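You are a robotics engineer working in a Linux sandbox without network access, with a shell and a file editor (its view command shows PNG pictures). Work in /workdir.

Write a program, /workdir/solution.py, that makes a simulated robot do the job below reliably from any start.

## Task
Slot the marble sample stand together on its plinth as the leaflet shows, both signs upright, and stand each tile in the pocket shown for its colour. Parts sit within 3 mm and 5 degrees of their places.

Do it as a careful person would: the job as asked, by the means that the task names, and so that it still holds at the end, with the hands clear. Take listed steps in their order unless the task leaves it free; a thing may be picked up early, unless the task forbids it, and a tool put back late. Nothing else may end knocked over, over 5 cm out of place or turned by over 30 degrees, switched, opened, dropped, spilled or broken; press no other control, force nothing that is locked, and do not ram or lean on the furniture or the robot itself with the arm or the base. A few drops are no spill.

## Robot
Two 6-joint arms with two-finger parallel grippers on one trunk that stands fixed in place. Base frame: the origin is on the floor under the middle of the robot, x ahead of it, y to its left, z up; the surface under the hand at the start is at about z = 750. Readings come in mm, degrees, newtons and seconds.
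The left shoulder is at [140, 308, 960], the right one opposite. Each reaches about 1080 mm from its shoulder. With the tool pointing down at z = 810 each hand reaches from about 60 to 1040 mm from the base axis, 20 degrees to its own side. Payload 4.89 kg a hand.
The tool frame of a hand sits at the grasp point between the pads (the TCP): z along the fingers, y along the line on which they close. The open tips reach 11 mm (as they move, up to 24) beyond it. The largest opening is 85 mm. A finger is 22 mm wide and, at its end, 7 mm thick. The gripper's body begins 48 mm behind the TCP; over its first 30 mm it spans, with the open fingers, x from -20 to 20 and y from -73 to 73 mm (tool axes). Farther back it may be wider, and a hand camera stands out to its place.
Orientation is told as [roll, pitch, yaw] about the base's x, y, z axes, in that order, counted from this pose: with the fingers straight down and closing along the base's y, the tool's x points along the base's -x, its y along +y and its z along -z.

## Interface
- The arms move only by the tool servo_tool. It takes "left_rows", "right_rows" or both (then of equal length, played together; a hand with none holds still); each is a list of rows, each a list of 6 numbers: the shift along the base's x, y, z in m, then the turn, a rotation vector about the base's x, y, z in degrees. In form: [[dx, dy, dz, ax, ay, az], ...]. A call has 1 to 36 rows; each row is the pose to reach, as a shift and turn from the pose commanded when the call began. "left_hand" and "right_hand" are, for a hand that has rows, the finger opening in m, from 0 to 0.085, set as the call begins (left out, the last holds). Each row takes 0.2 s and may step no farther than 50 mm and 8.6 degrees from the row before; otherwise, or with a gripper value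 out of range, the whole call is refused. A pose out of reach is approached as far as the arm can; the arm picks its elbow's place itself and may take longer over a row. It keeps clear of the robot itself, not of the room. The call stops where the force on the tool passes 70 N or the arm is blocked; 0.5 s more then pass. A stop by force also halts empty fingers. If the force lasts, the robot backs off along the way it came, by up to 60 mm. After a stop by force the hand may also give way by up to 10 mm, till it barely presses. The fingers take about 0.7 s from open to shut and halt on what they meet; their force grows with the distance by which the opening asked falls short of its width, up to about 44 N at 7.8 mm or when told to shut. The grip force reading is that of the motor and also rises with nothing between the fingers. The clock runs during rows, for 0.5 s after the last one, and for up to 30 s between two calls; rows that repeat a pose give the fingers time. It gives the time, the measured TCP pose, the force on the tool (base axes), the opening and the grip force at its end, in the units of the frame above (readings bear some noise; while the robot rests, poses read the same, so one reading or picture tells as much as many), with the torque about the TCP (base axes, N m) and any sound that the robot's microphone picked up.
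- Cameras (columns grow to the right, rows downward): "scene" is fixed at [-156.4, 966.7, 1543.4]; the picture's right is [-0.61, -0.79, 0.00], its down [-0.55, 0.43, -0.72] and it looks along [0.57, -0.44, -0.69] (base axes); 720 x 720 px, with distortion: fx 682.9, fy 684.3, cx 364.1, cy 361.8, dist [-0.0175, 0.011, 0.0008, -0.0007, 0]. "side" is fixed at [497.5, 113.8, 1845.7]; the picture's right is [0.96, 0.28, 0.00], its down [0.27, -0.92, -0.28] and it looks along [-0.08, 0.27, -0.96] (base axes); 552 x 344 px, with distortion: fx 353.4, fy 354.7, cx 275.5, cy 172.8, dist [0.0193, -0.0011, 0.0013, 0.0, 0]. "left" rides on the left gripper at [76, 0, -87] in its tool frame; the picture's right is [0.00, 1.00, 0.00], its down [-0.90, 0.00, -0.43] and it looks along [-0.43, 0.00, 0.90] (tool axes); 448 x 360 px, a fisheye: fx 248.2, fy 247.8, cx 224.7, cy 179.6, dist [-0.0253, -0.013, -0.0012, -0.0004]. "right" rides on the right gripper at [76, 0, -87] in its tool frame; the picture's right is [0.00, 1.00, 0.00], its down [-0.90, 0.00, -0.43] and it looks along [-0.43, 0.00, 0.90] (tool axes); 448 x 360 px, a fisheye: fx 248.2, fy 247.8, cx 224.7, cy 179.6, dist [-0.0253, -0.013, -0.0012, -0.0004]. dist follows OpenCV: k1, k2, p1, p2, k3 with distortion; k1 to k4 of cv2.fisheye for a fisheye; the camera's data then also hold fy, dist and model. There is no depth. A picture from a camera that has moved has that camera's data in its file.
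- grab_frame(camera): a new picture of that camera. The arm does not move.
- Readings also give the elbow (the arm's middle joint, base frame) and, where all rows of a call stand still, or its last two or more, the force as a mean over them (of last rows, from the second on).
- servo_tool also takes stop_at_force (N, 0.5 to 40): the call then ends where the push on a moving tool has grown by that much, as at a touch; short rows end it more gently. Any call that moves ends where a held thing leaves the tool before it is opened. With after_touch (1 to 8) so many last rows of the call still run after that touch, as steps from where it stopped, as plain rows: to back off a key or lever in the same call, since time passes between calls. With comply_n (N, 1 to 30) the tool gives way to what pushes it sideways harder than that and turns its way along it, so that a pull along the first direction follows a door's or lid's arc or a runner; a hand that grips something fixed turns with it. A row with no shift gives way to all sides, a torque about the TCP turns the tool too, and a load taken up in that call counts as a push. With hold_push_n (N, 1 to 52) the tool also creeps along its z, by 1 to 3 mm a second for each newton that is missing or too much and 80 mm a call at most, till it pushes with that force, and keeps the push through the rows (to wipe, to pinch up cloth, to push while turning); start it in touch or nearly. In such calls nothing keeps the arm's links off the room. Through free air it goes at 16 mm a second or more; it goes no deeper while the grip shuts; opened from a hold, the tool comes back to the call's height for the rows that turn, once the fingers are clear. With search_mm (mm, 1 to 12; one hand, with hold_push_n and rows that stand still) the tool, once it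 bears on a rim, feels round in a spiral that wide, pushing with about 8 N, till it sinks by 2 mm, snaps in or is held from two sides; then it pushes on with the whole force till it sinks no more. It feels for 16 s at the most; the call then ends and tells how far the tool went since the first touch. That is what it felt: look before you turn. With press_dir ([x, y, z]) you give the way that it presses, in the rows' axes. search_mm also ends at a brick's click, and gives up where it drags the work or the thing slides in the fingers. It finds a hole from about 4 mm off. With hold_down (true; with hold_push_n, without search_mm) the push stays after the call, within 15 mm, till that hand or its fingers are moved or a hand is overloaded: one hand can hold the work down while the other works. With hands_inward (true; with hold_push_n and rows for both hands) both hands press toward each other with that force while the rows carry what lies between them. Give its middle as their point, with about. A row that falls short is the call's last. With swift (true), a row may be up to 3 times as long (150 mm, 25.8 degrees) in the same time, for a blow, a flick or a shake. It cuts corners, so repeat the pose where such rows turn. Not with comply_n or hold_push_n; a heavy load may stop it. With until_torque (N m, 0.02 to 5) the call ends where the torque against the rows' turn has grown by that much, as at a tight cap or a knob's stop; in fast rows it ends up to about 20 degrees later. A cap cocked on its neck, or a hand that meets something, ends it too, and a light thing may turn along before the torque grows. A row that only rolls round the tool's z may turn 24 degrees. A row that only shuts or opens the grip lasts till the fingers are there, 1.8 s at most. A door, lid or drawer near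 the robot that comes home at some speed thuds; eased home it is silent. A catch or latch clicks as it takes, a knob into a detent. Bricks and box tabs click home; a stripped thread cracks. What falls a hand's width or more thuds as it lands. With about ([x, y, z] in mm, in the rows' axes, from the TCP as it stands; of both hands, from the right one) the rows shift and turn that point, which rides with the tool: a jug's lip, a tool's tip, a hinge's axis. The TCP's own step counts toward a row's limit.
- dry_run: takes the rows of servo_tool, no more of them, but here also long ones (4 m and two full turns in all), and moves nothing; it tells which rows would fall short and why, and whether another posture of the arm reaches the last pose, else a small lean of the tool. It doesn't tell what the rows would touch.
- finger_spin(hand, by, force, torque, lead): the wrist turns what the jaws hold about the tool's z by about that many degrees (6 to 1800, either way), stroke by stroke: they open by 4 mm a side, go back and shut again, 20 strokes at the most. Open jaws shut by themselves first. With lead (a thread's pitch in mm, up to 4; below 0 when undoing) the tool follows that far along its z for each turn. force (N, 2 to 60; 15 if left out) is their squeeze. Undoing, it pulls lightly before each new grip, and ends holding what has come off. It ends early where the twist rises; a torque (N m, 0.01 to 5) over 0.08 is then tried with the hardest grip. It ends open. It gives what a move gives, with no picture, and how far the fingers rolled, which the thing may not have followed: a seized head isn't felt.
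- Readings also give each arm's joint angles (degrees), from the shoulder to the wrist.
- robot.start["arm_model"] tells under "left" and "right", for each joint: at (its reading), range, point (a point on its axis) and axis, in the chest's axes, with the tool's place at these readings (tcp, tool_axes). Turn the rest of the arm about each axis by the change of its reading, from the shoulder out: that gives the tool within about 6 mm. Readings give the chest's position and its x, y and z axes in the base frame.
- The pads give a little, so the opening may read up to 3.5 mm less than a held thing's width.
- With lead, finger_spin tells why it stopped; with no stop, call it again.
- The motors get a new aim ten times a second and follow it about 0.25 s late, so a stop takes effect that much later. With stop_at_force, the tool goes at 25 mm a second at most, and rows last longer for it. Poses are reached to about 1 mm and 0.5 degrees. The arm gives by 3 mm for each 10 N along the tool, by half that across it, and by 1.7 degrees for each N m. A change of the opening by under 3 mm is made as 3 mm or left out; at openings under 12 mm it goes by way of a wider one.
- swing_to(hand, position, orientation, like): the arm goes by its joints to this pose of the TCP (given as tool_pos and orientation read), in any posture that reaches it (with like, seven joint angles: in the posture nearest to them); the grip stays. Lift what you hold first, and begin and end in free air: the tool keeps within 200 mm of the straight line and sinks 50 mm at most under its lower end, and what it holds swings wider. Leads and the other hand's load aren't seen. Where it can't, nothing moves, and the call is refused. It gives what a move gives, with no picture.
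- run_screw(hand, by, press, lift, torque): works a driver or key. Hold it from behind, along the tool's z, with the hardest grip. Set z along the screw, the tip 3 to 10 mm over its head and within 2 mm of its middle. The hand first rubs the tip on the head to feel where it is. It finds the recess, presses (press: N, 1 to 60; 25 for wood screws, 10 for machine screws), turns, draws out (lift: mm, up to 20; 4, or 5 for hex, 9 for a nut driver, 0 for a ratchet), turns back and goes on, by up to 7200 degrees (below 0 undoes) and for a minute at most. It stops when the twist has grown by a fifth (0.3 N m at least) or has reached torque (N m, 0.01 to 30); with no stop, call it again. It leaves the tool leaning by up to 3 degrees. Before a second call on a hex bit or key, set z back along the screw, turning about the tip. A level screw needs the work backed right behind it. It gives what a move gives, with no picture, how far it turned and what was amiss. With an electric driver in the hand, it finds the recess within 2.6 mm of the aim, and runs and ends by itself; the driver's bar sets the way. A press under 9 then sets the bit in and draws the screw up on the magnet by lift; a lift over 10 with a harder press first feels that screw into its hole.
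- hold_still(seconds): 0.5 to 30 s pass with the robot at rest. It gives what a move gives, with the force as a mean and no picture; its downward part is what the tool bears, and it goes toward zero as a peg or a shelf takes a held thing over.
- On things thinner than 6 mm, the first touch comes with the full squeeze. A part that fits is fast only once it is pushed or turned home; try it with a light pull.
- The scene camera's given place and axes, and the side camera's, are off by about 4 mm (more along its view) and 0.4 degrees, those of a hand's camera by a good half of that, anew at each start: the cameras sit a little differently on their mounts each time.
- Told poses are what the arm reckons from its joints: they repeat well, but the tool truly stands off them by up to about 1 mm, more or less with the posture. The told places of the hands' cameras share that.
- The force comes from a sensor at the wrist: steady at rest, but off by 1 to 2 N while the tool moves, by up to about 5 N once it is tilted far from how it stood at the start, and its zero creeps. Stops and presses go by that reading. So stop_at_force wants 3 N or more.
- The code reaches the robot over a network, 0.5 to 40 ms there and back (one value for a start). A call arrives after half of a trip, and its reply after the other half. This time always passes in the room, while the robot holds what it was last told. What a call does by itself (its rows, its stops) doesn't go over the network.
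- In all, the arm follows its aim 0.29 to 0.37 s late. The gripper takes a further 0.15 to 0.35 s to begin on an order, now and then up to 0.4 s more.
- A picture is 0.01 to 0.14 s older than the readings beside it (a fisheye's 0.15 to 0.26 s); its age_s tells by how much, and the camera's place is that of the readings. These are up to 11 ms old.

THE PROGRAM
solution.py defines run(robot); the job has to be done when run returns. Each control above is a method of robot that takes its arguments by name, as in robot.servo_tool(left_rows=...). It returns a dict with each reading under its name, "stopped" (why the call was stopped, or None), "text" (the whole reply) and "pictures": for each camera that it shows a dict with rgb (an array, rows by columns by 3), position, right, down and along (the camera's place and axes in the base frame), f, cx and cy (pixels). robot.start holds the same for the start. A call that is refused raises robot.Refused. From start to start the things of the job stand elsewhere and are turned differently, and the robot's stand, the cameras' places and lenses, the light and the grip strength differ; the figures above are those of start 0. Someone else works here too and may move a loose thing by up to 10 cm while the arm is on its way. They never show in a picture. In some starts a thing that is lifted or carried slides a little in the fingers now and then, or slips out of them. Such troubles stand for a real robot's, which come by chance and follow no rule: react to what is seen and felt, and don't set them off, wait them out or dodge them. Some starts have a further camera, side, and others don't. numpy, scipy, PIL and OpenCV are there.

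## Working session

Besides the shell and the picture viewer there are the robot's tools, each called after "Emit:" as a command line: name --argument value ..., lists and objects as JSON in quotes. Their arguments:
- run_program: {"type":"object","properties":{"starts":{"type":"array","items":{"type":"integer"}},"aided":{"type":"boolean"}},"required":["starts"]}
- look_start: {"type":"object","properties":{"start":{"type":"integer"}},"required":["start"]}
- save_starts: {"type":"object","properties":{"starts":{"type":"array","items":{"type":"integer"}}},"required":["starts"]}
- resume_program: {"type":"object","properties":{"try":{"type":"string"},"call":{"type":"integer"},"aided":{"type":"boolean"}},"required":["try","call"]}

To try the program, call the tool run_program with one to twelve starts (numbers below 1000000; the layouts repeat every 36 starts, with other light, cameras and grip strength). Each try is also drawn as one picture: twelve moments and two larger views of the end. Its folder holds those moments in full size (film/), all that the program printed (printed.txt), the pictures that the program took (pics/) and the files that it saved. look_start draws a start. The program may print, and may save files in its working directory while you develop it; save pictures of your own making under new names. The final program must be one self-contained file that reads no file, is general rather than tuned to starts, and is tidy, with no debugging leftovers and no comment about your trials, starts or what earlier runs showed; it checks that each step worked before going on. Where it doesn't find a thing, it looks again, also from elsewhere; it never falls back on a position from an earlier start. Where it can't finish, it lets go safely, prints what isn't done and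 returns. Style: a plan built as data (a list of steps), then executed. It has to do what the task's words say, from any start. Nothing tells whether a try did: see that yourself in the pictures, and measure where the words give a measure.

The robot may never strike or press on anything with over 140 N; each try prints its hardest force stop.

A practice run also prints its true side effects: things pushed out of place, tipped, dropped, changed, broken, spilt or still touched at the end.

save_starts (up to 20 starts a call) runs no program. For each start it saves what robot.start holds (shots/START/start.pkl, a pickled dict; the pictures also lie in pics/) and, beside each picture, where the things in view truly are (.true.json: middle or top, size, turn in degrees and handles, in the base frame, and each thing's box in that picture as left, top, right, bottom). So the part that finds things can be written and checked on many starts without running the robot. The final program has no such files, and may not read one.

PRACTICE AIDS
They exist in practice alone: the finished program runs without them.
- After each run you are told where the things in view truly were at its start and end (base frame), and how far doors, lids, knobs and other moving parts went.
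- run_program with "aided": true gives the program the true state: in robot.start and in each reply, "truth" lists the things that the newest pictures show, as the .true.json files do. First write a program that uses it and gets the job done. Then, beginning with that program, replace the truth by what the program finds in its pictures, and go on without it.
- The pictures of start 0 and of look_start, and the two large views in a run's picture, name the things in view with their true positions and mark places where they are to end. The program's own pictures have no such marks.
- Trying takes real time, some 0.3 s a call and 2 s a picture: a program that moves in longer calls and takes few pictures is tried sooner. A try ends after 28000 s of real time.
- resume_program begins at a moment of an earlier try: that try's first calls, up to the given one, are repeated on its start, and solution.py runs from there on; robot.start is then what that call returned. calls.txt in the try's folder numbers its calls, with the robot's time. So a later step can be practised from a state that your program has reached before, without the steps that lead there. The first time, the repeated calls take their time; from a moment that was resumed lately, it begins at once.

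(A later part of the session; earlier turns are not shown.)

```bash
cd /workdir; ls; wc -l src/*; cat build.py; cat src/a_geom.py src/b_parts.py
```

```text
_a.py
_b.py
_c.py
_m.py
base.py
build.py
dev_log.py
dev_run.py
dev_survey.py
dev_x.py
ed.py
env.sh
lib.py
m1.pkl
m1.py
m2.py
m3.py
m4.py
m5.py
m6.py
meas.py
mock.py
moved.py
nt.sh
ov.py
ovh.py
pics
planes.py
raw.py
runs
shots
show.py
solution.py
src
src_ctx4
src_ctx5
start0
t1.py
tr.py
v
  212 src/a_geom.py
  161 src/b_parts.py
  169 src/c_arm.py
  374 src/d_vision.py
  149 src/e_world.py
  320 src/f_scout.py
  177 src/g_grips.py
   38 src/h_plan.py
  223 src/i_work.py
   16 src/j_run.py
 1839 total
import glob,sys
def source(extra=(),upto='z'):
    fs=[f for f in sorted(glob.glob('/workdir/src/?_*.py')) if f.split('/')[-1][0]<=upto]+list(extra)
    return '\n\n'.join(open(f).read().rstrip()+'\n' for f in fs)
if __name__=='__main__':
    open('/workdir/solution.py','w').write(source(sys.argv[1:]))
import copy
import itertools
from dataclasses import dataclass
from functools import cache, cached_property

import cv2
import numpy as np
from scipy.optimize import least_squares, linear_sum_assignment
from scipy.spatial import cKDTree
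from scipy.spatial.transform import Rotation

# ---------------------------------------------------------------- geometry (mm, degrees)

X, Y, Z = np.eye(3)


def unit(v):
    return v / (np.linalg.norm(v, axis=-1, keepdims=True) + 1e-12)


def dot(a, b):
    return np.einsum('...i,...i->...', a, b)


def angle_between(a, b):
    return np.degrees(np.arccos(np.clip(dot(a, b), -1, 1)))


def turn(vector):
    """Rotation matrix of a rotation vector, or of many."""
    return Rotation.from_rotvec(np.array(vector, float), degrees=True).as_matrix()


def turn_of(matrix):
    """Rotation vector of a rotation matrix."""
    return Rotation.from_matrix(matrix[:3, :3]).as_rotvec(degrees=True)


def frame(position=(0, 0, 0), rotation=np.eye(3)):
    pose = np.zeros(np.broadcast_shapes(np.shape(position)[:-1], rotation.shape[:-2]) + (4, 4))
    pose[..., :3, :3], pose[..., :3, 3], pose[..., 3, 3] = rotation, position, 1
    return pose


def inverse(pose):
    return frame(-pose[:3, :3].T @ pose[:3, 3], pose[:3, :3].T)


def apply(pose, points):
    return np.asarray(points, float) @ pose[:3, :3].T + pose[:3, 3]


def shifted(pose, shift):
    return frame(pose[..., :3, 3] + shift, pose[..., :3, :3])


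def gap(a, b):
    """Distance and angle between two poses."""
    cosine = (np.trace(a[:3, :3].T @ b[:3, :3]) - 1) / 2
    return np.linalg.norm(a[:3, 3] - b[:3, 3]), np.degrees(np.arccos(np.clip(cosine, -1, 1)))


def blend(a, b, share):
    return frame(a[:3, 3] + share * (b[:3, 3] - a[:3, 3]),
                 turn(share * turn_of(b[:3, :3] @ a[:3, :3].T)) @ a[:3, :3])


def nudged(pose, points, shifts):
    """The pose after two points on either side of its origin are shifted a little, all in its own axes."""
    axis = points[1] - points[0]
    return pose @ frame(shifts.mean(axis=0), turn(np.degrees(np.cross(axis, shifts[1] - shifts[0])) / dot(axis, axis)))


def box(size, centre=(0, 0, 0)):
    return np.array([np.subtract(centre, np.divide(size, 2)), np.add(centre, np.divide(size, 2))])


def span(x, y, z):
    return np.array([x, y, z], float).T


class Shape:
    """A solid made of boxes with box-shaped cuts, sampled along its edges and faces.

    Rounded edges draw its outline in by about rounding.
    """

    def __init__(self, solids, cuts=(), step=3.0, rounding=0.05):
        every, self.step, self.rounding = np.array([*solids, *cuts]), step, rounding
        self.bounds = np.array([np.min(solids, axis=(0, 1)), np.max(solids, axis=(0, 1))])
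        self.centre = self.bounds.mean(axis=0)
        self.size = self.bounds[1] - self.bounds[0]
        self.corners = np.array(list(itertools.product(*self.bounds.T)))
        self.grid = [np.unique(np.clip(every[:, :, k], *self.bounds[:, k]).round(4)) for k in range(3)]
        middles = np.stack(np.meshgrid(*[(g[1:] + g[:-1]) / 2 for g in self.grid], indexing='ij'), axis=-1)
        inside = ((middles[..., None, :] > every[:, 0]) & (middles[..., None, :] < every[:, 1])).all(axis=-1)
        self.cells = inside[..., :len(solids)].any(axis=-1) & ~inside[..., len(solids):].any(axis=-1)
        self.boxes = self._merge_cells()
        self.points, self.tangents, self.normals, self.lines = self._sample_edges(step)
        self.skin, self.skin_normals = self._sample_faces(2 * step)

    def _merge_cells(self):
        left, boxes = self.cells.copy(), []
        while left.any():
            low = np.argwhere(left)[0]
            high = low + 1
            for k in np.argsort(self.size):
                while high[k] < left.shape[k] and self.cells[tuple(map(slice, low, high + np.eye(3, dtype=int)[k]))].all():
                    high[k] += 1
            left[tuple(map(slice, low, high))] = False
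            boxes.append([[g[i] for g, i in zip(self.grid, end)] for end in (low, high)])
        return np.array(boxes)

    def _sample_edges(self, step):
        points, tangents, normals, lines, axes = [], [], [], [], np.eye(3)
        for k in range(3):
            i, j = (k + 1) % 3, (k + 2) % 3
            cells = np.pad(self.cells.transpose(i, j, k), ((1, 1), (1, 1), (0, 0)))
            for a, b in np.ndindex(len(self.grid[i]), len(self.grid[j])):
                around = cells[a:a + 2, b:b + 2].reshape(4, -1)
                start = 0
                for filled, run in itertools.groupby(map(tuple, around.T)):
                    end = start + len(list(run))
                    if sum(filled) == 1:
                        low, high = self.grid[k][start], self.grid[k][end]
                        count = max(1, round((high - low) / step))
                        corner = filled.index(True)
                        lines += [len(lines)] * count
                        for along in low + (np.arange(count) + 0.5) * (high - low) / count:
                            points.append(self.grid[i][a] * axes[i] + self.grid[j][b] * axes[j] + along * axes[k])
                            tangents.append(axes[k])
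                            normals.append([axes[i] * (1 - 2 * (corner // 2)), axes[j] * (1 - 2 * (corner % 2))])
                    start = end
        return np.array(points), np.array(tangents), np.array(normals), np.array(lines)

    def _sample_faces(self, step):
        points, normals = [], []
        counts = np.maximum(1, np.round(self.size / step)).astype(int)
        lines = [low + (np.arange(n) + 0.5) * size / n for low, size, n in zip(self.bounds[0], self.size, counts)]
        for k, sign in itertools.product(range(3), (-1, 1)):
            sheet = np.stack(np.meshgrid(*lines[:k], self.grid[k], *lines[k + 1:]), axis=-1).reshape(-1, 3)
            normal = sign * np.eye(3)[k]
            sheet = sheet[self.contains(sheet - 0.01 * normal) & ~self.contains(sheet + 0.01 * normal)]
            points.append(sheet)
            normals.append(np.tile(normal, (len(sheet), 1)))
        return np.vstack(points), np.vstack(normals)

    def contains(self, points):
        return ((points[:, None] >= self.boxes[:, 0]) & (points[:, None] <= self.boxes[:, 1])).all(axis=2).any(axis=1)


def blocks(boxes, pose=np.eye(4), margin=0.0):
    """Oriented boxes, each as its middle, its three axes and its half sizes."""
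    boxes = np.asarray(boxes, float)
    axes = np.broadcast_to(pose[:3, :3].T, (len(boxes), 3, 3))
    return np.concatenate([apply(pose, boxes.mean(axis=1))[:, None], axes,
                           (boxes[:, 1:] - boxes[:, :1]) / 2 + margin], axis=1)


def beam(start, end, width, height, across):
    """An oriented box along a line, or many."""
    start, end, across = np.broadcast_arrays(start, end, across)
    along, length = unit(end - start), np.linalg.norm(end - start, axis=-1)
    half = np.stack(np.broadcast_arrays(length, width, height), axis=-1) / 2
    return np.stack([(start + end) / 2, along, across, np.cross(along, across), half], axis=-2)


def moved(solids, poses):
    """The oriented boxes taken to a pose, or to each of many."""
    turned = solids[..., :4, :] @ np.swapaxes(poses[..., None, :3, :3], -1, -2)
    turned[..., 0, :] += poses[..., None, :3, 3]
    return np.concatenate([turned, np.broadcast_to(solids[..., 4:, :], turned[..., :1, :].shape)], axis=-2)


def extents(solids):
    return (np.abs(solids[..., 1:4, :]) * solids[..., 4, :, None]).sum(axis=-2)


def clearance(moving, fixed, sweep=(0, 0, 0), limit=10.0):
    """For each set of moving boxes, the least room (up to limit) from the fixed ones while it shifts by sweep."""
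    shape, count = moving.shape[:-3], moving.shape[-3]
    sweep = np.repeat(np.broadcast_to(sweep, shape + (3,)).reshape(-1, 3), count, axis=0)
    moving = moving.reshape(-1, 5, 3)
    middles, reach, sizes = moving[:, 0] + sweep / 2, extents(moving) + np.abs(sweep) / 2 + limit, extents(fixed)
    near = np.ones((len(moving), len(fixed)), bool)
    for k in range(3):
        near &= np.abs(fixed[:, 0, k] - middles[:, k, None]) < reach[:, k, None] + sizes[:, k]
    i, j = np.nonzero(near)

    def room(axes):
        spare = np.abs(axes @ (fixed[j, 0] - middles[i])[..., None]) - np.abs(axes @ sweep[i, :, None]) / 2
        for solids in (moving[i], fixed[j]):
            spare -= np.abs(axes @ solids[:, 1:4].transpose(0, 2, 1)) @ solids[:, 4, :, None]
        lengths = np.sqrt(dot(axes, axes))
        return np.where(lengths > 1e-3, spare[..., 0] / (lengths + 1e-9), -np.inf).max(axis=1)

    rooms = room(np.hstack([moving[i, 1:4], fixed[j, 1:4]]))
    i, j, rooms = i[rooms < limit], j[rooms < limit], rooms[rooms < limit]
    way = unit(sweep[i, None])
    crossed = np.cross(np.hstack([moving[i, 1:4], way])[:, :, None], np.hstack([fixed[j, 1:4], way])[:, None])
    least = np.full(len(moving) // count, float(limit))
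    np.minimum.at(least, i // count, np.maximum(rooms, room(crossed.reshape(-1, 16, 3))))
    return least.reshape(shape)


def hidden(solids, eye, points):
    """Which of the points the oriented boxes hide from the eye."""
    axes, sizes = solids[:, 1:4].transpose(1, 0, 2), solids[:, 4].T[..., None] - 0.02
    scale = 1 / (np.float32(axes) @ np.float32(points - eye).T + 1e-9)
    middle, half = np.float32(dot(axes, solids[:, 0] - eye))[..., None] * scale, np.float32(sizes) * np.abs(scale)
    enter, leave = (middle - half).max(axis=0), (middle + half).min(axis=0)
    return ((enter < leave) & (leave > 0) & (enter < 0.998)).any(axis=0)
# ---------------------------------------------------------------- the kit
# Every part has its origin in the middle of its foot: x to the right, y to the back, z up.

TABLE_Z = 750.0
PLAY = 1.2
PLINTH_TOP, SIDE_SLOT, PLATE_SLOT, POCKET, NOTCH = 20.0, 12.0, 10.0, 13.0, 8.0
TRAY_TOP, TRAY_SLOT = 12.0, 8.0
IN_SLOT = (TRAY_TOP - TRAY_SLOT,)
SIDE_X, SIDE_Y, PLATE_Y = 108.0, 5.75, -64.75
SEATS = [(-44.0, 24.0), (-8.0, 48.0), (28.0, 72.0)]
FORK = (53.5, 136.0)
POCKETS_X = (-66.0, 0.0, 66.0)
CHART_SCALE, LEAFLET_LEAN, LEAFLET_FOOT = 0.465, 60.0, 8.0


def standing(size, x=0.0, y=0.0, z=0.0):
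    return box(size, (x, y, z + size[2] / 2))


def notches():
    return [standing((10 + PLAY, 30, NOTCH), x) for x in (-SIDE_X, SIDE_X)]


def leaflet_shape():
    """The sheet, with its view from above as a flat relief whose middle is the origin."""
    rows = [y + SIDE_Y for y, _ in SEATS]
    chart = [standing((260, 146.5, 0.4))] + [standing((244, 22, 0.8), 0, y) for y in rows]
    tiles = [standing((55, 13, 1), x, y, 0.4) for y in rows for x in POCKETS_X]
    return Shape([span((-314, 106), (-45, 252), (-0.5, 0)), *CHART_SCALE * np.array(chart)], CHART_SCALE * np.array(tiles))


@dataclass(eq=False)
class Kind:
    """A part's shape and colour, half turns that leave it the same, where to hold it, and how high it comes in the kit."""
    shape: Shape
    colour: tuple
    flips: tuple = ()
    holds: tuple = ()
    levels: tuple = (0,)
    stance: tuple = (0, 0, 0)

    @cached_property
    def symmetries(self):
        middle = frame(self.shape.centre)
        return [np.eye(4)] + [middle @ frame(rotation=turn(180 * axis)) @ inverse(middle) for axis in self.flips]

    @cached_property
    def attitudes(self):
        """The part's poses on a level surface at the origin, the upright one first."""
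        rotations = turn([self.stance, 90 * X, -90 * X, 180 * X, 90 * Y, -90 * Y])
        return [frame((*-(r @ self.shape.centre)[:2], -(self.shape.corners @ r[2]).min()), r) for r in rotations]

    @cached_property
    def rests(self):
        """The attitudes that look different from each other."""
        poses = []
        for pose in self.attitudes:
            if not any(np.allclose((pose @ symmetry)[2, :3], p[2, :3]) for symmetry in self.symmetries for p in poses):
                poses.append(pose)
        return poses

    @cached_property
    def pivot(self):
        """The centre of mass."""
        boxes = self.shape.boxes
        return np.average(boxes.mean(axis=1), axis=0, weights=np.prod(boxes[:, 1] - boxes[:, 0], axis=1))

    @cached_property
    def stands(self):
        """The attitudes in which the part stands by itself, each with the lean that would tip it."""
        found = []
        for pose in self.attitudes:
            points, middle = apply(pose, self.shape.points), apply(pose, self.pivot)
            foot = points[points[:, 2] < 0.01, :2] - middle[:2]
            found.append((pose, np.degrees(np.arctan2(min(*foot.max(axis=0), *-foot.min(axis=0)), middle[2]))))
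        return [(pose, tipping) for pose, tipping in found if tipping > 3]


PLINTH = Kind(
    Shape([standing((260, 146.5, PLINTH_TOP))],
          [standing((10 + PLAY, 125 + PLAY, SIDE_SLOT), x, SIDE_Y, PLINTH_TOP - SIDE_SLOT) for x in (-SIDE_X, SIDE_X)]
          + [standing((90 + PLAY, 5 + PLAY, PLATE_SLOT), 0, PLATE_Y, PLINTH_TOP - PLATE_SLOT)], rounding=0.12),
    colour=(86, 92, 87))
PLATE = Kind(
    Shape([standing((90, 5, 26))], step=2), colour=(100, 74, 22), flips=(Z,), levels=IN_SLOT,
    holds=[(Y, [(x, 0, z) for x in (-30, -15, 0, 15, 30) for z in (9, 13, 17)]),
           (Z, [(x, y, 13) for x in (-25, 0, 25) for y in (-8, -2, 2, 8)])])
SIDE = Kind(
    Shape([span((-5, 5), (front, 62.5), (0, top)) for front, top in ((-62.5, 32), (-26, 56), (10, 80), (44.5, 150))],
          [standing((12, 22 + PLAY, 150), 0, y, z) for y, z in SEATS] + [standing((12, 6 + PLAY, 50), 0, *FORK)],
          rounding=0.22),
    colour=(60, 39, 22), levels=IN_SLOT,
    holds=[(X, [(0, 26, 50), (0, 14, 52), (0, 0, 30), (0, -10, 28), (0, 45, 55), (0, 45, 35),
                (0, 53.5, 120), (0, 53.5, 100), (0, 57, 120), (0, 50, 120), (0, 57, 90), (0, 50, 90)]),
           (Y, [(x, 53.5, z) for x in (-3, 3, -8, 8) for z in (95, 120)])])
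RAIL = Kind(
    Shape([standing((244, 22, 25))],
          [standing((54 + PLAY, 12 + PLAY, POCKET), x, 0, 25 - POCKET) for x in POCKETS_X] + notches()),
    colour=(140, 118, 74), flips=(Z,), levels=(TRAY_TOP, TRAY_TOP + 3),
    holds=[(Y, [(x, 0, z) for x in (-85, -60, -30, 0, 30, 60, 85) for z in (8, 12.5, 17)]),
           (Z, [(x, y, 12.5) for x in (-60, -33, 33, 60) for y in (-3, 0, 3)])])
HEADER = Kind(
    Shape([standing((244, 6, 50))], notches()), colour=(36, 46, 30), flips=(Z,), levels=IN_SLOT,
    holds=[(Y, [(x, 0, z) for x in (-85, -60, -35, 0, 35, 60, 85) for z in (18, 25, 32)]),
           (Z, [(x, y, 25) for x in (-60, -30, 30, 60) for y in (-8, -2, 2, 8)])])
TILE_SHAPE = Shape([standing((54, 12, 60))], step=2, rounding=0.38)
TILE_HOLDS = [(X, [(0, y, z) for y in (-3, 0, 3) for z in (12, 15, 24, 30, 36, 45, 48)]),
              (Y, [(0, 0, z) for z in (20, 30, 40)])]
TILES = {name: Kind(TILE_SHAPE, colour, (X, Y, Z), TILE_HOLDS, IN_SLOT) for name, colour in {
    'white': (160, 145, 122), 'pink': (175, 125, 110), 'yellow': (165, 132, 36),
    'red': (112, 40, 26), 'green': (46, 90, 56), 'blue': (54, 74, 105),
    'orange': (150, 80, 25), 'purple': (82, 56, 86), 'black': (42, 41, 33)}.items()}
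TRAYS = [Kind(Shape([standing((260, depth, TRAY_TOP))], step=6), colour=(125, 97, 55), flips=(Z,)) for depth in (298, 282)]
LEAFLET = Kind(leaflet_shape(), colour=(150, 132, 108), levels=(LEAFLET_FOOT,), stance=LEAFLET_LEAN * X)


@dataclass(eq=False)
class Thing:
    """A body with its pose, told from its parent: the plinth, a hand, or nothing for the base frame."""
    name: str
    kind: Kind = None
    local: np.ndarray = None
    parent: object = None
    shown: np.ndarray = None
    last_seen: np.ndarray = None

    @property
    def known(self):
        return self.local is not None and getattr(self.parent, 'known', True)

    @property
    def pose(self):
        return self.local if self.parent is None else self.parent.pose @ self.local

    @property
    def centre(self):
        return apply(self.pose, self.kind.shape.centre)

    @property
    def heights(self):
        return apply(self.pose, self.kind.shape.corners)[:, 2]

    @property
    def solids(self):
        return blocks(self.kind.shape.boxes, self.pose)

    @property
    def floor(self):
        """The height below which a loose part may be hidden in a slot of its tray."""
        sunk = self.kind.holds and self.parent is None and np.ptp(self.heights) > 2 * TRAY_SLOT
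        return self.heights.min() + TRAY_SLOT + 1 if sunk else 0.0

    def near(self, other, distance):
        sizes = sum(np.linalg.norm(thing.kind.shape.size) for thing in (self, other))
        return np.linalg.norm(self.centre - other.centre) < distance + sizes / 2

    def put(self, pose, parent=None):
        self.parent, self.local = parent, pose if parent is None else inverse(parent.pose) @ pose

    def forget(self):
        self.last_seen, self.local, self.parent = self.centre, None, None
```

```bash
cd /workdir; cat src/c_arm.py src/d_vision.py
```

```text
# ---------------------------------------------------------------- the arms

UPPER_ARM, FOREARM, WRIST_OFFSET, WRIST_LINK, HAND_LENGTH = 425.0, 392.0, 134.0, 100.0, 242.0
LONGEST_SPAN, WIDEST_ROLL, FULL_OPENING = 804.0, 171.0, 85.0
TOOL_DOWN = np.diag([-1.0, 1.0, -1.0])
CAMERA_MOUNT = frame((76, 0, -87), turn(-25.5 * Y) @ turn(90 * Z))


class Trouble(Exception):
    """A move that cannot be made or did not go as planned."""


class NoWay(Trouble):
    """No safe path was found; nothing has been touched."""


class Changed(Trouble):
    """Things are no longer as they were when the move was planned."""


def tip_reach(opening):
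    """How far the finger tips stand beyond the TCP."""
    return np.sqrt(57.5 ** 2 - (opening / 2 - 5.7) ** 2) - 33


@cache
def gripper(opening, caution=1.0):
    """The hand as oriented boxes in the tool frame, its camera last; caution scales the room kept round them."""
    inner, tip = opening / 2, tip_reach(opening)
    solids = []
    for sign in (-1, 1):
        def finger(x, near, far, back, front, margin):
            return blocks([span((-x, x), sorted((sign * (inner + near), sign * (inner + far))),
                                (tip - back, tip - front))], margin=margin * caution)[0]

        def link(start, end, width, thickness, margin):
            return beam((0, sign * start[0], start[1]), (0, sign * end[0], end[1]),
                        width + 2 * margin * caution, thickness + 2 * margin * caution, X)

        solids += [finger(11, 0, 7.5, 37.5, 0, 0.9), finger(7.5, 7.5, 13.5, 42, 5, 0.9),
                   link((inner + 9, tip - 7.5), (inner + 27.5, tip - 49.5), 15, 10, 0.9),
                   link((inner + 8, tip - 40), (14, -60), 39, 14, 1.5),
                   link((inner + 24, tip - 44), (60 + inner / 8, -76), 28, 16, 2)]
    body = [span((-20, 20), (-35, 35), (-78, -48)), span((-20, 20), (-73, 73), (-90, -64)),
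            span((-32, 32), (-55, 55), (-105, -78)), span((-57, -32), (-20, 20), (-122, -82)),
            span((-42, 42), (-42, 42), (-300, -100)), span((38, 100), (-18, 18), (-135, -100)),
            span((70, 100), (-18, 18), (-120, -80))]
    return np.vstack([solids, blocks(body, margin=4 * caution)])


def line(start, end, step=45.0, angle=8.0):
    """Rows along the straight way between two poses, without the first."""
    distance, rotation = gap(start, end)
    count = int(max(1, np.ceil(distance / step), np.ceil(rotation / angle)))
    return [blend(start, end, k / count) for k in range(1, count + 1)]


def swing(start, end, long_way):
    """Rows between two poses that tilt the tool directly and roll it one way round or the other."""
    axis = np.cross(start[:3, 2], end[:3, 2])
    tilt = unit(axis) * np.degrees(np.arctan2(np.linalg.norm(axis), start[:3, 2] @ end[:3, 2]))
    roll = turn_of((turn(tilt) @ start[:3, :3]).T @ end[:3, :3])[2]
    roll -= np.copysign(360, roll) * long_way
    shift = end[:3, 3] - start[:3, 3]
    count = int(max(1, np.ceil(np.linalg.norm(shift) / 42), np.ceil(np.hypot(np.linalg.norm(tilt), roll) / 7.2)))
    shares = np.arange(1, count + 1)[:, None] / count
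    return list(frame(start[:3, 3] + shares * shift, turn(shares * tilt) @ start[:3, :3] @ turn(shares * roll * Z)))


class Arm:
    """One arm: its kinematics, its latest readings and the pose last commanded (aim)."""

    def __init__(self, robot, name):
        self.robot, self.name = robot, name
        self.base = np.add(robot.start['arm_model'][name]['point'][0], robot.start['chest position'])
        self.outward = 1 if name == 'left' else -1
        self.home = frame(self.base + (400, -self.outward * WRIST_OFFSET, 140), TOOL_DOWN)
        self.camera = Thing('camera', local=CAMERA_MOUNT, parent=self)
        self.balance, self.calibrated, self.holding = np.ones(3), False, 0.0
        self.read(robot.start)
        self.aim = self.pose

    def read(self, reply):
        def reading(key):
            return np.array(reply[f'{self.name}_{key}'], float)

        rotation = Rotation.from_euler('xyz', reading('orientation'), degrees=True).as_matrix() @ TOOL_DOWN
        self.pose = frame(reading('tool_pos'), rotation)
        self.force, self.moment = reading('contact_force'), reading('moment')
        self.opening = float(np.clip(reading('grip_width'), 0, FULL_OPENING))

    def posture(self, poses):
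        """Inverse kinematics with the elbow up, for one tool pose or many."""
        way = poses[..., :3, 2]
        wrist = poses[..., :3, 3] - HAND_LENGTH * way - self.base
        radius = np.maximum(np.hypot(wrist[..., 0], wrist[..., 1]), WRIST_OFFSET)
        azimuth = np.arctan2(wrist[..., 1], wrist[..., 0]) + self.outward * np.arcsin(WRIST_OFFSET / radius)
        out = np.stack([np.cos(azimuth), np.sin(azimuth), 0 * azimuth], axis=-1)
        across = np.cross(Z, out)
        link = unit(np.cross(way, across))
        knuckle = wrist - WRIST_LINK * link
        ahead, up = dot(knuckle, out), knuckle[..., 2]
        stretch = np.hypot(ahead, up)
        opened = np.arccos(np.clip((UPPER_ARM ** 2 + stretch ** 2 - FOREARM ** 2) / (2 * UPPER_ARM * stretch), -1, 1))
        shoulder = np.arctan2(ahead, up) - opened
        elbow = UPPER_ARM * (np.sin(shoulder)[..., None] * out + np.cos(shoulder)[..., None] * Z)
        forearm = np.arctan2(ahead - dot(elbow, out), up - elbow[..., 2])
        return dict(out=out, across=across, link=link, knuckle=knuckle, elbow=elbow, stretch=stretch, ahead=ahead,
                    bend=np.degrees(forearm - np.arctan2(-link[..., 2], dot(link, out))),
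                    lean=np.degrees(np.arcsin(np.clip(dot(way, across), -1, 1))),
                    roll=np.degrees(np.arctan2(dot(np.cross(link, poses[..., :3, 0]), way),
                                               -dot(link, poses[..., :3, 0]))))

    def slack(self, poses):
        """How far the poses are from the arm's limits, roughly in degrees; below zero they are out of reach."""
        p = self.posture(poses)
        return np.min([(LONGEST_SPAN - p['stretch']) / 3, (p['stretch'] - 170) / 3, (p['ahead'] - 90) / 3,
                       WIDEST_ROLL - np.abs(p['roll']), 62 - np.abs(p['lean']), p['bend'] + 10, 215 - p['bend']], axis=0)

    def within_reach(self, poses):
        """The poses, drawn in toward the shoulder where the arm is too short for them."""
        for _ in range(3):
            p = self.posture(poses)
            farthest = np.sqrt(np.maximum((LONGEST_SPAN - 1) ** 2 - p['knuckle'][..., 2] ** 2, 0))
            poses = shifted(poses, -np.maximum(p['ahead'] - farthest, 0)[..., None] * p['out'])
        return poses

    def links(self, poses, margin=8.0):
        """The elbow's half of the upper arm, the forearm and the two wrist housings as oriented boxes."""
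        p = self.posture(poses)
        across, link, elbow, knuckle = p['across'], p['link'], self.base + p['elbow'], self.base + p['knuckle']
        aside, past = -self.outward * WRIST_OFFSET * across, 55 * unit(p['elbow'])
        parts = [((self.base + elbow) / 2 + aside, elbow + aside + past, 120, across), (elbow, knuckle - aside, 86, across),
                 (knuckle - 1.4 * aside, knuckle, 80, link), (knuckle - 55 * link, knuckle + WRIST_LINK * link, 80, across)]
        return np.stack([beam(a, b, size + 2 * margin, size + 2 * margin, side) for a, b, size, side in parts], axis=-3)

    def solids(self, poses, hand):
        return np.concatenate([moved(hand, poses), self.links(poses)], axis=-3)

    def play(self, poses, opening=None, rest=0, **options):
        """Goes through the poses, one a row, and rests for so many rows; tells why it was stopped, if it was."""
        poses = list(poses) or [self.aim]
        poses += [poses[-1]] * rest
        if opening is not None:
            options[f'{self.name}_hand'] = float(np.clip(opening, 0, FULL_OPENING)) / 1000
        while poses:
            count = next((k for k, pose in enumerate(poses[:36]) if gap(self.aim, pose)[1] > 100), 36)
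            rows = np.array([[*(pose[:3, 3] - self.aim[:3, 3]).round(1) / 1000,
                              *turn_of(pose[:3, :3] @ self.aim[:3, :3].T).round(2)] for pose in poses[:count]])
            poses = poses[count:]
            reply = self.robot.servo_tool(**{f'{self.name}_rows': rows.tolist()}, **options)
            options.pop(f'{self.name}_hand', None)
            self.read(reply)
            self.aim = frame(self.aim[:3, 3] + 1000 * rows[-1, :3], turn(rows[-1, 3:]) @ self.aim[:3, :3])
            if reply['stopped']:
                self.aim = self.pose
                return reply['stopped']
        return None

    def go(self, poses, opening=None, rest=0, **options):
        """Like play, where any stop is trouble."""
        stopped = self.play(poses, opening, rest, **options)
        if stopped:
            raise Trouble(f'the {self.name} arm was stopped: {stopped}')

    def settle(self):
        """In free air, draws the tracked aim toward what is measured, so that errors don't pile up."""
        distance, angle = gap(self.aim, self.pose)
        self.aim = blend(self.aim, self.pose, 0.2 if distance < 1.5 and angle < 0.8 else 1.0)
# ---------------------------------------------------------------- vision

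BINS, GAMMA = 8, 1.8
PIXEL_BIAS, SHAPE_BIAS, LONG_EDGE = 0.2, 0.12, 60.0


class View:
    """A picture with its lens and, for a hand's camera, the pose and shape of the hand."""

    def __init__(self, picture, arm=None):
        self.rgb = picture['rgb'] * np.float32(arm.balance if arm else 1)
        self.focal = np.array([picture['f'], picture.get('fy', picture['f'])], np.float32)
        self.middle = np.array([picture['cx'], picture['cy']], np.float32)
        self.distortion = [float(k) for k in picture.get('dist', [0] * 5)]
        self.fisheye = picture.get('model') == 'fisheye'
        if arm:
            self.tool, self.camera = arm.pose, arm.camera
            self.fingers = moved(gripper(round(arm.opening + 1.5), 0)[:-2], arm.pose)
        else:
            axes = Rotation.from_matrix(np.transpose([picture[k] for k in ('right', 'down', 'along')])).as_matrix()
            self.tool, self.camera = frame(picture['position'], axes), Thing('camera', local=np.eye(4))
            self.fingers = np.zeros((0, 5, 3))

    @property
    def pose(self):
        return self.tool @ self.camera.local

    @property
    def eye(self):
        return self.pose[:3, 3]

    def bent(self, angle):
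        a, k = angle * angle, self.distortion
        return angle * (1 + a * (k[0] + a * (k[1] + a * (k[2] + a * k[3]))))

    def distorted(self, x, y):
        r, k = x * x + y * y, self.distortion
        scale = 1 + r * (k[0] + r * (k[1] + r * k[4]))
        return (x * scale + 2 * k[2] * x * y + k[3] * (r + 2 * x * x),
                y * scale + 2 * k[3] * x * y + k[2] * (r + 2 * y * y))

    def project(self, points):
        pose = self.pose.astype(points.dtype)
        x, y, z = pose[:3, :3].T @ points.reshape(-1, 3).T - (pose[:3, 3] @ pose[:3, :3])[:, None]
        if self.fisheye:
            radius = np.sqrt(x * x + y * y) + 1e-6
            scale = self.bent(np.minimum(np.arctan2(radius, z), 1.4)) / radius
            x, y = x * scale, y * scale
        else:
            z = np.maximum(z, 0.4 * np.hypot(x, y) + 1e-6)
            x, y = self.distorted(x / z, y / z)
        pixels = np.stack([x * self.focal[0] + self.middle[0], y * self.focal[1] + self.middle[1]], axis=-1)
        return pixels.reshape(points.shape[:-1] + (2,))

    def rays(self, pixels):
        seen = (pixels - self.middle) / self.focal
        if self.fisheye:
            radius = angle = np.linalg.norm(seen, axis=1) + 1e-9
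            for _ in range(6):
                angle = np.minimum(angle + radius - self.bent(angle), 1.4)
            rays = np.column_stack([seen * (np.sin(angle) / radius)[:, None], np.cos(angle)])
        else:
            flat = seen
            for _ in range(6):
                flat = flat + seen - np.column_stack(self.distorted(*flat.T))
            rays = unit(np.column_stack([flat, np.ones(len(flat))]))
        return rays @ self.pose[:3, :3].T

    def framed(self, pixels, border=5):
        height, width = self.rgb.shape[:2]
        u, v = pixels[..., 0], pixels[..., 1]
        inside = (u > border) & (u < width - 1 - border) & (v > border) & (v < height - 1 - border)
        if self.fisheye:
            inside &= np.hypot(u - self.middle[0], v - self.middle[1]) < 0.98 * self.focal[0] - border
        return inside

    def colours(self, pixels):
        spots = pixels.reshape(-1, 1 if pixels.ndim == 2 else pixels.shape[-2], 2).astype(np.float32)
        return cv2.remap(self.rgb, spots, None, cv2.INTER_CUBIC).reshape(pixels.shape[:-1] + (3,))

    @cached_property
    def usable(self):
        """The pixels that show the room and not the hand."""
        height, width = self.rgb.shape[:2]
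        pixels = np.stack(np.meshgrid(np.arange(0, width, 4) + 1.5, np.arange(0, height, 4) + 1.5), axis=-1)
        free = self.framed(pixels, 1)
        if len(self.fingers):
            free &= ~hidden(self.fingers, self.eye, self.eye + 300 * self.rays(pixels.reshape(-1, 2))).reshape(free.shape)
        free = cv2.resize(free.astype(np.uint8), (width, height), interpolation=cv2.INTER_NEAREST)
        return cv2.erode(free, np.ones((5, 5), np.uint8)) > 0

    @cached_property
    def edges(self):
        """For each pixel, how much of an edge it is (0 to 1) and the angle of the edge's normal."""
        smooth = cv2.GaussianBlur(self.rgb, (0, 0), 0.7)
        gx, gy = (cv2.Sobel(smooth, cv2.CV_32F, *order, scale=1 / 8) for order in ((1, 0), (0, 1)))
        double, mixed, power = (cv2.GaussianBlur(m, (0, 0), 0.7) for m in
                                (dot(gx, gx) - dot(gy, gy), 2 * dot(gx, gy), dot(gx, gx) + dot(gy, gy)))
        angle = np.arctan2(mixed, double) / 2
        slope = np.sqrt(dot(gx, gx) + dot(gy, gy))
        u, v = np.meshgrid(*(np.arange(n, dtype=np.float32) for n in slope.shape[::-1]))
        crest = np.all([slope >= 0.97 * cv2.remap(slope, u + k * np.cos(angle), v + k * np.sin(angle), cv2.INTER_LINEAR)
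                        for k in (-1, 1)], axis=0)
        straight = np.hypot(double, mixed) / (power + 1e-3)
        strength = np.clip((slope - 2) / (3 + 0.08 * smooth.mean(axis=2)), 0, 1) * straight * crest * self.usable
        return strength.astype(np.float32), angle

    @cached_property
    def responses(self):
        """How well an edge of each direction is matched at each pixel: coarse, middling and fine."""
        strength, angle = self.edges
        layers = np.stack([strength * np.maximum(np.cos(2 * (angle - np.pi * k / BINS)), 0) ** 2
                           for k in range(BINS)], axis=-1).astype(np.float32)
        levels = []
        for fade, steps in ((0.85, 5), (0.75, 3), (0.55, 2)):
            spread = layers
            for k in range(steps):
                kernel = cv2.getStructuringElement(cv2.MORPH_RECT if k % 2 else cv2.MORPH_CROSS, (3, 3))
< truncated lines 288-309 >
...n[2] @ axis) > 0.99 for axis in kind.flips) else 360
        points, normals = apply(rest, shape.points), shape.normals @ rotation.T
        skin, skin_normals = apply(rest, shape.skin), shape.skin_normals @ rotation.T
        lowest = points[:, 2].min() + min(0.3 * np.ptp(points[:, 2]), TRAY_SLOT + 1)
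        solids = blocks(shape.boxes, rest)
        eyes = [apply(rest, shape.centre) + 400 * turn(a * Z) @ (0.6, 0, 0.8) for a in range(0, 360, 45)]

        def choose(spots, count):
            shown = np.mean([~hidden(solids, eye, spots) for eye in eyes], axis=0)
            good = np.flatnonzero((shown > 0.3) & (spots[:, 2] > lowest))
            return good[np.linspace(0, len(good) - 1, min(count, len(good))).astype(int)]

        edge, face = choose(points, 64), choose(skin, 32)
        self.points, self.tangents, self.normals = points[edge], (shape.tangents @ rotation.T)[edge], normals[edge]
        self.skin, self.skin_normals = skin[face], skin_normals[face]
        self.likeness = [likeness(cv2.GaussianBlur(view.rgb, (0, 0), 0.6), kind.colour) for view in views]
        for (view, match), thing in itertools.product(zip(views, self.likeness), taken):
            pixels = view.project(apply(thing.pose, thing.kind.shape.points))
            cv2.fillConvexPoly(match, cv2.convexHull(pixels.astype(np.int32)), 0.2)

    def pose(self, guess):
        return frame(guess[:3], turn(guess[3] * Z)) @ self.rest

    def seeds(self, count, around, radius):
        """Guesses that lay a level edge of the part on an edge of its colour in a picture."""
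        guesses = []
        for view, match in zip(self.views, self.likeness):
            strength, angle = view.edges
            weight = strength * cv2.dilate(match, np.ones((5, 5), np.uint8)) ** 2
            v, u = np.nonzero(weight > 0.1)
            pixels = np.column_stack([u, v]).astype(float)
            along = np.column_stack([-np.sin(angle[v, u]), np.cos(angle[v, u])])
            rays, beside = view.rays(pixels), view.rays(pixels + along)
            rays, beside = (r / np.maximum(-r[:, 2:], 1e-3) for r in (rays, beside))
            ground = view.eye + rays * (view.eye[2] - self.heights[0] - self.points[:, 2].mean())
            weight = weight[v, u] * (np.linalg.norm(ground[:, :2] - around[:2], axis=1) < radius + np.abs(self.points).max())
            if weight.sum() < 3:
                continue
            number = int(min(count, 60 * weight.sum()))
            i = self.random.choice(len(weight), number, p=weight / weight.sum())
            j = self.random.choice(np.flatnonzero(np.abs(self.tangents[:, 2]) < 0.01), number)
            z, way = self.random.choice(self.heights, number), beside[i] - rays[i]
            yaw = (np.arctan2(way[:, 1], way[:, 0]) - np.arctan2(self.tangents[j, 1], self.tangents[j, 0])
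                   + np.pi * self.random.integers(2, size=number))
            spot = view.eye + rays[i] * (view.eye[2] - z - self.points[j, 2])[:, None]
            spot -= np.einsum('nij,nj->ni', turn(np.degrees(yaw)[:, None] * Z), self.points[j])
            found = np.column_stack([spot, np.degrees(yaw)])
            found = found[np.linalg.norm(found[:, :2] - around[:2], axis=1) < radius]
            guesses.append(found[np.argsort(-self.score(found, 0, [view]))[:400]])
        return np.vstack(guesses) if guesses else np.zeros((0, 4))

    def score(self, guesses, level, only=None):
        """The share of the part's edges and faces that the pictures bear out."""
        guesses = guesses.astype(np.float32)
        rotations = turn(guesses[:, 3:] * Z).astype(np.float32)
        sums = np.zeros((4, len(guesses)))

        def placed(points):
            return np.tensordot(rotations, points.astype(np.float32), (2, 1)).transpose(0, 2, 1) + guesses[:, None, :3]

        points, ahead, skin = placed(self.points), placed(self.points + self.tangents), placed(self.skin)
        for view, match in zip(self.views, self.likeness):
            if only and view not in only:
                continue
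            eye = np.einsum('nji,nj->ni', rotations, view.eye - guesses[:, :3])
            size = np.array(match.shape[::-1]) - 1

            def look_up(pixels, facing):
                u, v = np.moveaxis(np.clip(pixels + 0.5, 0, size).astype(np.int32), -1, 0)
                return v, u, facing & view.usable[v, u] & (u > 0) & (v > 0) & (u < size[0]) & (v < size[1])

            pixels = view.project(points)
            way = view.project(ahead) - pixels
            distance = np.linalg.norm(eye, axis=1)[:, None]
            fronts = [eye @ n.T - dot(n, self.points) > 0.02 * distance for n in self.normals.transpose(1, 0, 2)]
            v, u, seen = look_up(pixels, fronts[0] | fronts[1])
            direction = np.rint(np.arctan2(way[..., 0], -way[..., 1]) * (BINS / np.pi)).astype(np.int32) % BINS
            weight = seen * np.hypot(way[..., 0], way[..., 1]) * np.where(fronts[0] & fronts[1], 0.5, 1)
            sums[:2] += dot(weight, view.responses[level][v, u, direction]) / 255, weight.sum(axis=1)
            facing = (eye @ self.skin_normals.T - dot(self.skin_normals, self.skin)) / distance
            v, u, seen = look_up(view.project(skin), facing > 0.2)
            weight = seen * facing * view.focal[0] / distance
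            sums[2:] += dot(weight, match[v, u]), weight.sum(axis=1)
        return sums[0] / (sums[1] + 0.08 * len(self.points)) * np.sqrt(sums[2] / (sums[3] + 0.02 * len(self.skin)))

    def search(self, around, radius, count=6000):
        """The best few poses, with their scores."""
        guesses = self.seeds(count, around, radius)
        reach = np.abs(self.points[:, :2]).max()
        for level, keep, spread in ((0, 40, 6), (0, 24, 4), (1, 12, 3), (1, 8, 2), (2, 6, 1.2), (2, 6, 0.6)):
            if not len(guesses):
                return []
            guesses = self.distinct(guesses, self.score(guesses, level), keep, reach)
            for _ in range(2):
                steps = self.random.normal(size=(len(guesses), 30, 4)) * spread * (1, 1, 0.5, 57 / reach)
                steps *= self.random.random(steps.shape) < 0.6
                steps[:, 0] = 0
                tried = guesses[:, None] + steps
                resting = self.heights[np.abs(tried[..., 2:3] - self.heights).argmin(axis=-1)]
                tried[..., 2] = np.clip(tried[..., 2], resting - 1, resting + 2)
                best = self.score(tried.reshape(-1, 4), level).reshape(len(guesses), -1).argmax(axis=1)
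                guesses = tried[np.arange(len(tried)), best]
        return [(score, self.pose(guess)) for score, guess in zip(self.score(guesses, 2), guesses)]

    def distinct(self, guesses, scores, keep, reach):
        guesses, kept = guesses[np.argsort(-scores)], []
        while len(guesses) and len(kept) < keep:
            kept.append(guesses[0])
            apart = np.linalg.norm(guesses[:, :3] - guesses[0, :3], axis=1)
            turned = np.abs(np.sin(np.pi * (guesses[:, 3] - guesses[0, 3]) / self.period))
            guesses = guesses[apart + reach * turned > 6 + 0.06 * reach]
        return np.array(kept)


def nearest_edges(view, pixels, normals, radius):
    """For each pixel, the offset along its normal to the likeliest edge, and how clear that edge is (0 to 1)."""
    steps = np.arange(-radius - 1, radius + 1.01, 0.5)
    along = normals[:, ::-1] * (-1, 1)
    spots = pixels[:, None] + steps[:, None] * normals[:, None]
    profile = np.mean([view.colours(spots + side * along[:, None]) for side in (-1.2, 0, 1.2)], axis=0).clip(0)
    level = profile.mean(axis=(1, 2), keepdims=True) + 1
    profile = level / GAMMA * (profile / level) ** GAMMA
    slope = np.linalg.norm(profile[:, 2:] - profile[:, :-2], axis=2)
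    peaks = (slope[:, 1:-1] >= slope[:, 2:]) & (slope[:, 1:-1] > slope[:, :-2])
    merit = peaks * np.sqrt(slope[:, 1:-1]) * np.exp(-(steps[2:-2] / radius) ** 2)
    rows, best = np.arange(len(pixels)), merit.argmax(axis=1) + 1
    a, b, c = (slope[rows, best + k] for k in (-1, 0, 1))
    offsets = steps[best + 1] + np.clip(0.25 * (a - c) / (a - 2 * b + c - 1e-9), -0.25, 0.25)
    return offsets, peaks.any(axis=1) * np.clip((b - 3) / (6 + 0.12 * level.ravel()), 0, 1)


def outline(view, things):
    """For each thing, its edge points that the picture shows apart from other edges."""
    solids = np.vstack([view.fingers] + [thing.solids for thing in things])
    owners = np.concatenate([np.full(len(thing.kind.shape.points), k) for k, thing in enumerate(things)])
    numbers = np.concatenate([np.arange(len(thing.kind.shape.points)) for thing in things])
    points = np.vstack([apply(thing.pose, thing.kind.shape.points) for thing in things])
    tangents = np.vstack([thing.kind.shape.tangents @ thing.pose[:3, :3].T for thing in things])
    pixels = view.project(points)
    ways = view.project(points + tangents) - pixels
    floors = np.array([thing.floor for thing in things])[owners]
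    shown = np.flatnonzero(view.framed(pixels, 7) & (np.linalg.norm(ways, axis=1) > 0.15) & (points[:, 2] > floors))
    shown = shown[~hidden(solids, view.eye, points[shown])]
    pairs = shown[cKDTree(pixels[shown]).query_pairs(4.0, output_type='ndarray')]
    i, j = np.vstack([pairs, pairs[:, ::-1]]).T
    ways, apart = unit(ways), pixels[j] - pixels[i]
    crowded = ((np.abs(apart[:, 0] * ways[i, 1] - apart[:, 1] * ways[i, 0]) < 2.0) & (np.abs(dot(ways[i], ways[j])) > 0.8)
               & (np.linalg.norm(np.cross(points[j] - points[i], tangents[i]), axis=1) > 1.0))
    shown = np.setdiff1d(shown, i[crowded])
    return {thing: numbers[shown[owners[shown] == k]] for k, thing in enumerate(things)}


def refine(views, things, freedom, radii=(4, 3, 2, 1.5, 1.5)):
    """Moves the free things and cameras till the things' edges lie on those of the pictures.

    freedom gives for each how far it may be off: shifts and turns along the axes of its parent.
    The points of one straight edge err together, so a long edge counts for little more than a short one.
    Returns for each thing the share of its outline that is matched, and that outline's length in pixels.
    """
    free = list(freedom)
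    stiffness = 1 / np.concatenate([freedom[body] for body in free]) ** 2
    total = np.zeros(6 * len(free))

    def pivot(body):
        return np.zeros(3) if body.kind and isinstance(body.parent, Arm) else body.local[:3, 3]

    def compare(view, thing, chosen, movers, radius):
        shape, pose = thing.kind.shape, thing.pose
        points = apply(pose, shape.points[chosen])
        pixels = view.project(points)
        flow = (view.project(points[:, None] + 0.1 * np.eye(3)) - pixels[:, None]) / 0.1
        ways = np.einsum('nk,nkj->nj', shape.tangents[chosen] @ pose[:3, :3].T, flow)
        normals, lengths = unit(ways[:, ::-1] * (-1, 1)), np.linalg.norm(ways, axis=1) * shape.step
        pull, slopes = dot(flow, normals[:, None]), np.zeros((len(points), len(free), 6))
        for body in movers:
            parent = view.tool if body is view.camera else body.parent.pose if body.parent else np.eye(4)
            local = (-pull if body is view.camera else pull) @ parent[:3, :3]
            lever = apply(inverse(parent), points) - pivot(body)
            slopes[:, free.index(body)] = np.hstack([local, np.radians(np.cross(lever, local))])
        creases = (dot(shape.normals[chosen], ((view.eye - points) @ pose[:3, :3])[:, None]) > 0).all(axis=1)
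        offsets, clear = nearest_edges(view, pixels, normals, radius)
        outward = ~creases * dot(pull @ pose[:3, :3], shape.normals[chosen].sum(axis=1))
        if isinstance(thing.parent, Arm):
            within = view.colours(pixels + (offsets - 3 * np.sign(outward))[:, None] * normals)
            clear *= np.minimum(0.15 + 2 * likeness(within, thing.shown), 1)
        offsets += shape.rounding * outward
        lines, trust = shape.lines[chosen], clear * np.minimum(lengths / 2, 2)
        bias = np.sqrt(PIXEL_BIAS ** 2 + SHAPE_BIAS ** 2 * dot(pull, pull))
        trust /= 1 + np.bincount(lines, trust)[lines] * bias ** 2
        return (slopes.reshape(len(points), -1), offsets, bias, clear, trust, creases, lengths,
                1 / (1 + np.bincount(lines, lengths)[lines] / LONG_EDGE), [things.index(thing)] * len(points))

    for stage, radius in enumerate(radii):
        if stage in (0, len(radii) - 2):
            outlines = [outline(view, things) for view in views]
        rows = [compare(view, thing, chosen, movers, radius)
                for view, shown in zip(views, outlines) for thing, chosen in shown.items()
                for movers in [[body for body in (thing, thing.parent, view.camera) if body in freedom]]
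                if movers and len(chosen) >= 3]
        if not rows:
            return {thing: (0.0, 0.0) for thing in things}
        slopes, offsets, bias, clear, trust, creases, lengths, shares, owners = map(np.concatenate, zip(*rows))
        step = np.zeros_like(total)
        for _ in range(6):
            weights = trust / (1 + ((offsets - slopes @ step) / (radius / 4)) ** 2) ** 1.5
            step = np.linalg.solve((slopes.T * weights) @ slopes + np.diag(stiffness),
                                   (slopes.T * weights) @ offsets - stiffness * total)
        total += step
        for body, change in zip(free, step.reshape(-1, 6)):
            body.local = frame(pivot(body) + change[:3], turn(change[3:])) @ frame(-pivot(body)) @ body.local
    matched = lengths * np.minimum(2 * clear, 1) * np.exp(-((offsets - slopes @ step) / (4 * bias)) ** 2)
    lengths = np.where(creases, matched + 0.3 * (lengths - matched), lengths)
    matched, weighed, lengths = (np.bincount(owners, w, len(things)) for w in (shares * matched, shares * lengths, lengths))
    return dict(zip(things, zip(matched / (weighed + 1e-6), lengths)))


def surface(thing, views, things):
    """The colours that the pictures show on the thing's faces, and the area of picture that each stands for."""
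    solids = np.vstack([other.solids for other in things])
    points, normals = apply(thing.pose, thing.kind.shape.skin), thing.kind.shape.skin_normals @ thing.pose[:3, :3].T
    colours, areas = [np.zeros((1, 3))], [[1e-6]]
    for view in views:
        pixels, facing = view.project(points), dot(normals, unit(view.eye - points))
        shown = np.flatnonzero(view.framed(pixels) & (facing > 0.25) & (points[:, 2] > thing.floor))
        shown = shown[~hidden(np.vstack([solids, view.fingers]), view.eye, points[shown])]
        if len(shown):
            colours.append(view.colours(pixels[shown]))
            areas.append(facing[shown] * (view.focal[0] / np.linalg.norm(view.eye - points[shown], axis=1)) ** 2)
    return np.vstack(colours), np.concatenate(areas)


def colour_gap(a, b):
    """How far two colours are apart, with little regard to how brightly they are lit."""
    ratio = np.log((np.maximum(a, 0) + 8) / np.add(b, 8))
    return np.hypot(ratio.mean() / 0.6, np.linalg.norm(ratio - ratio.mean()) / 0.1)
```

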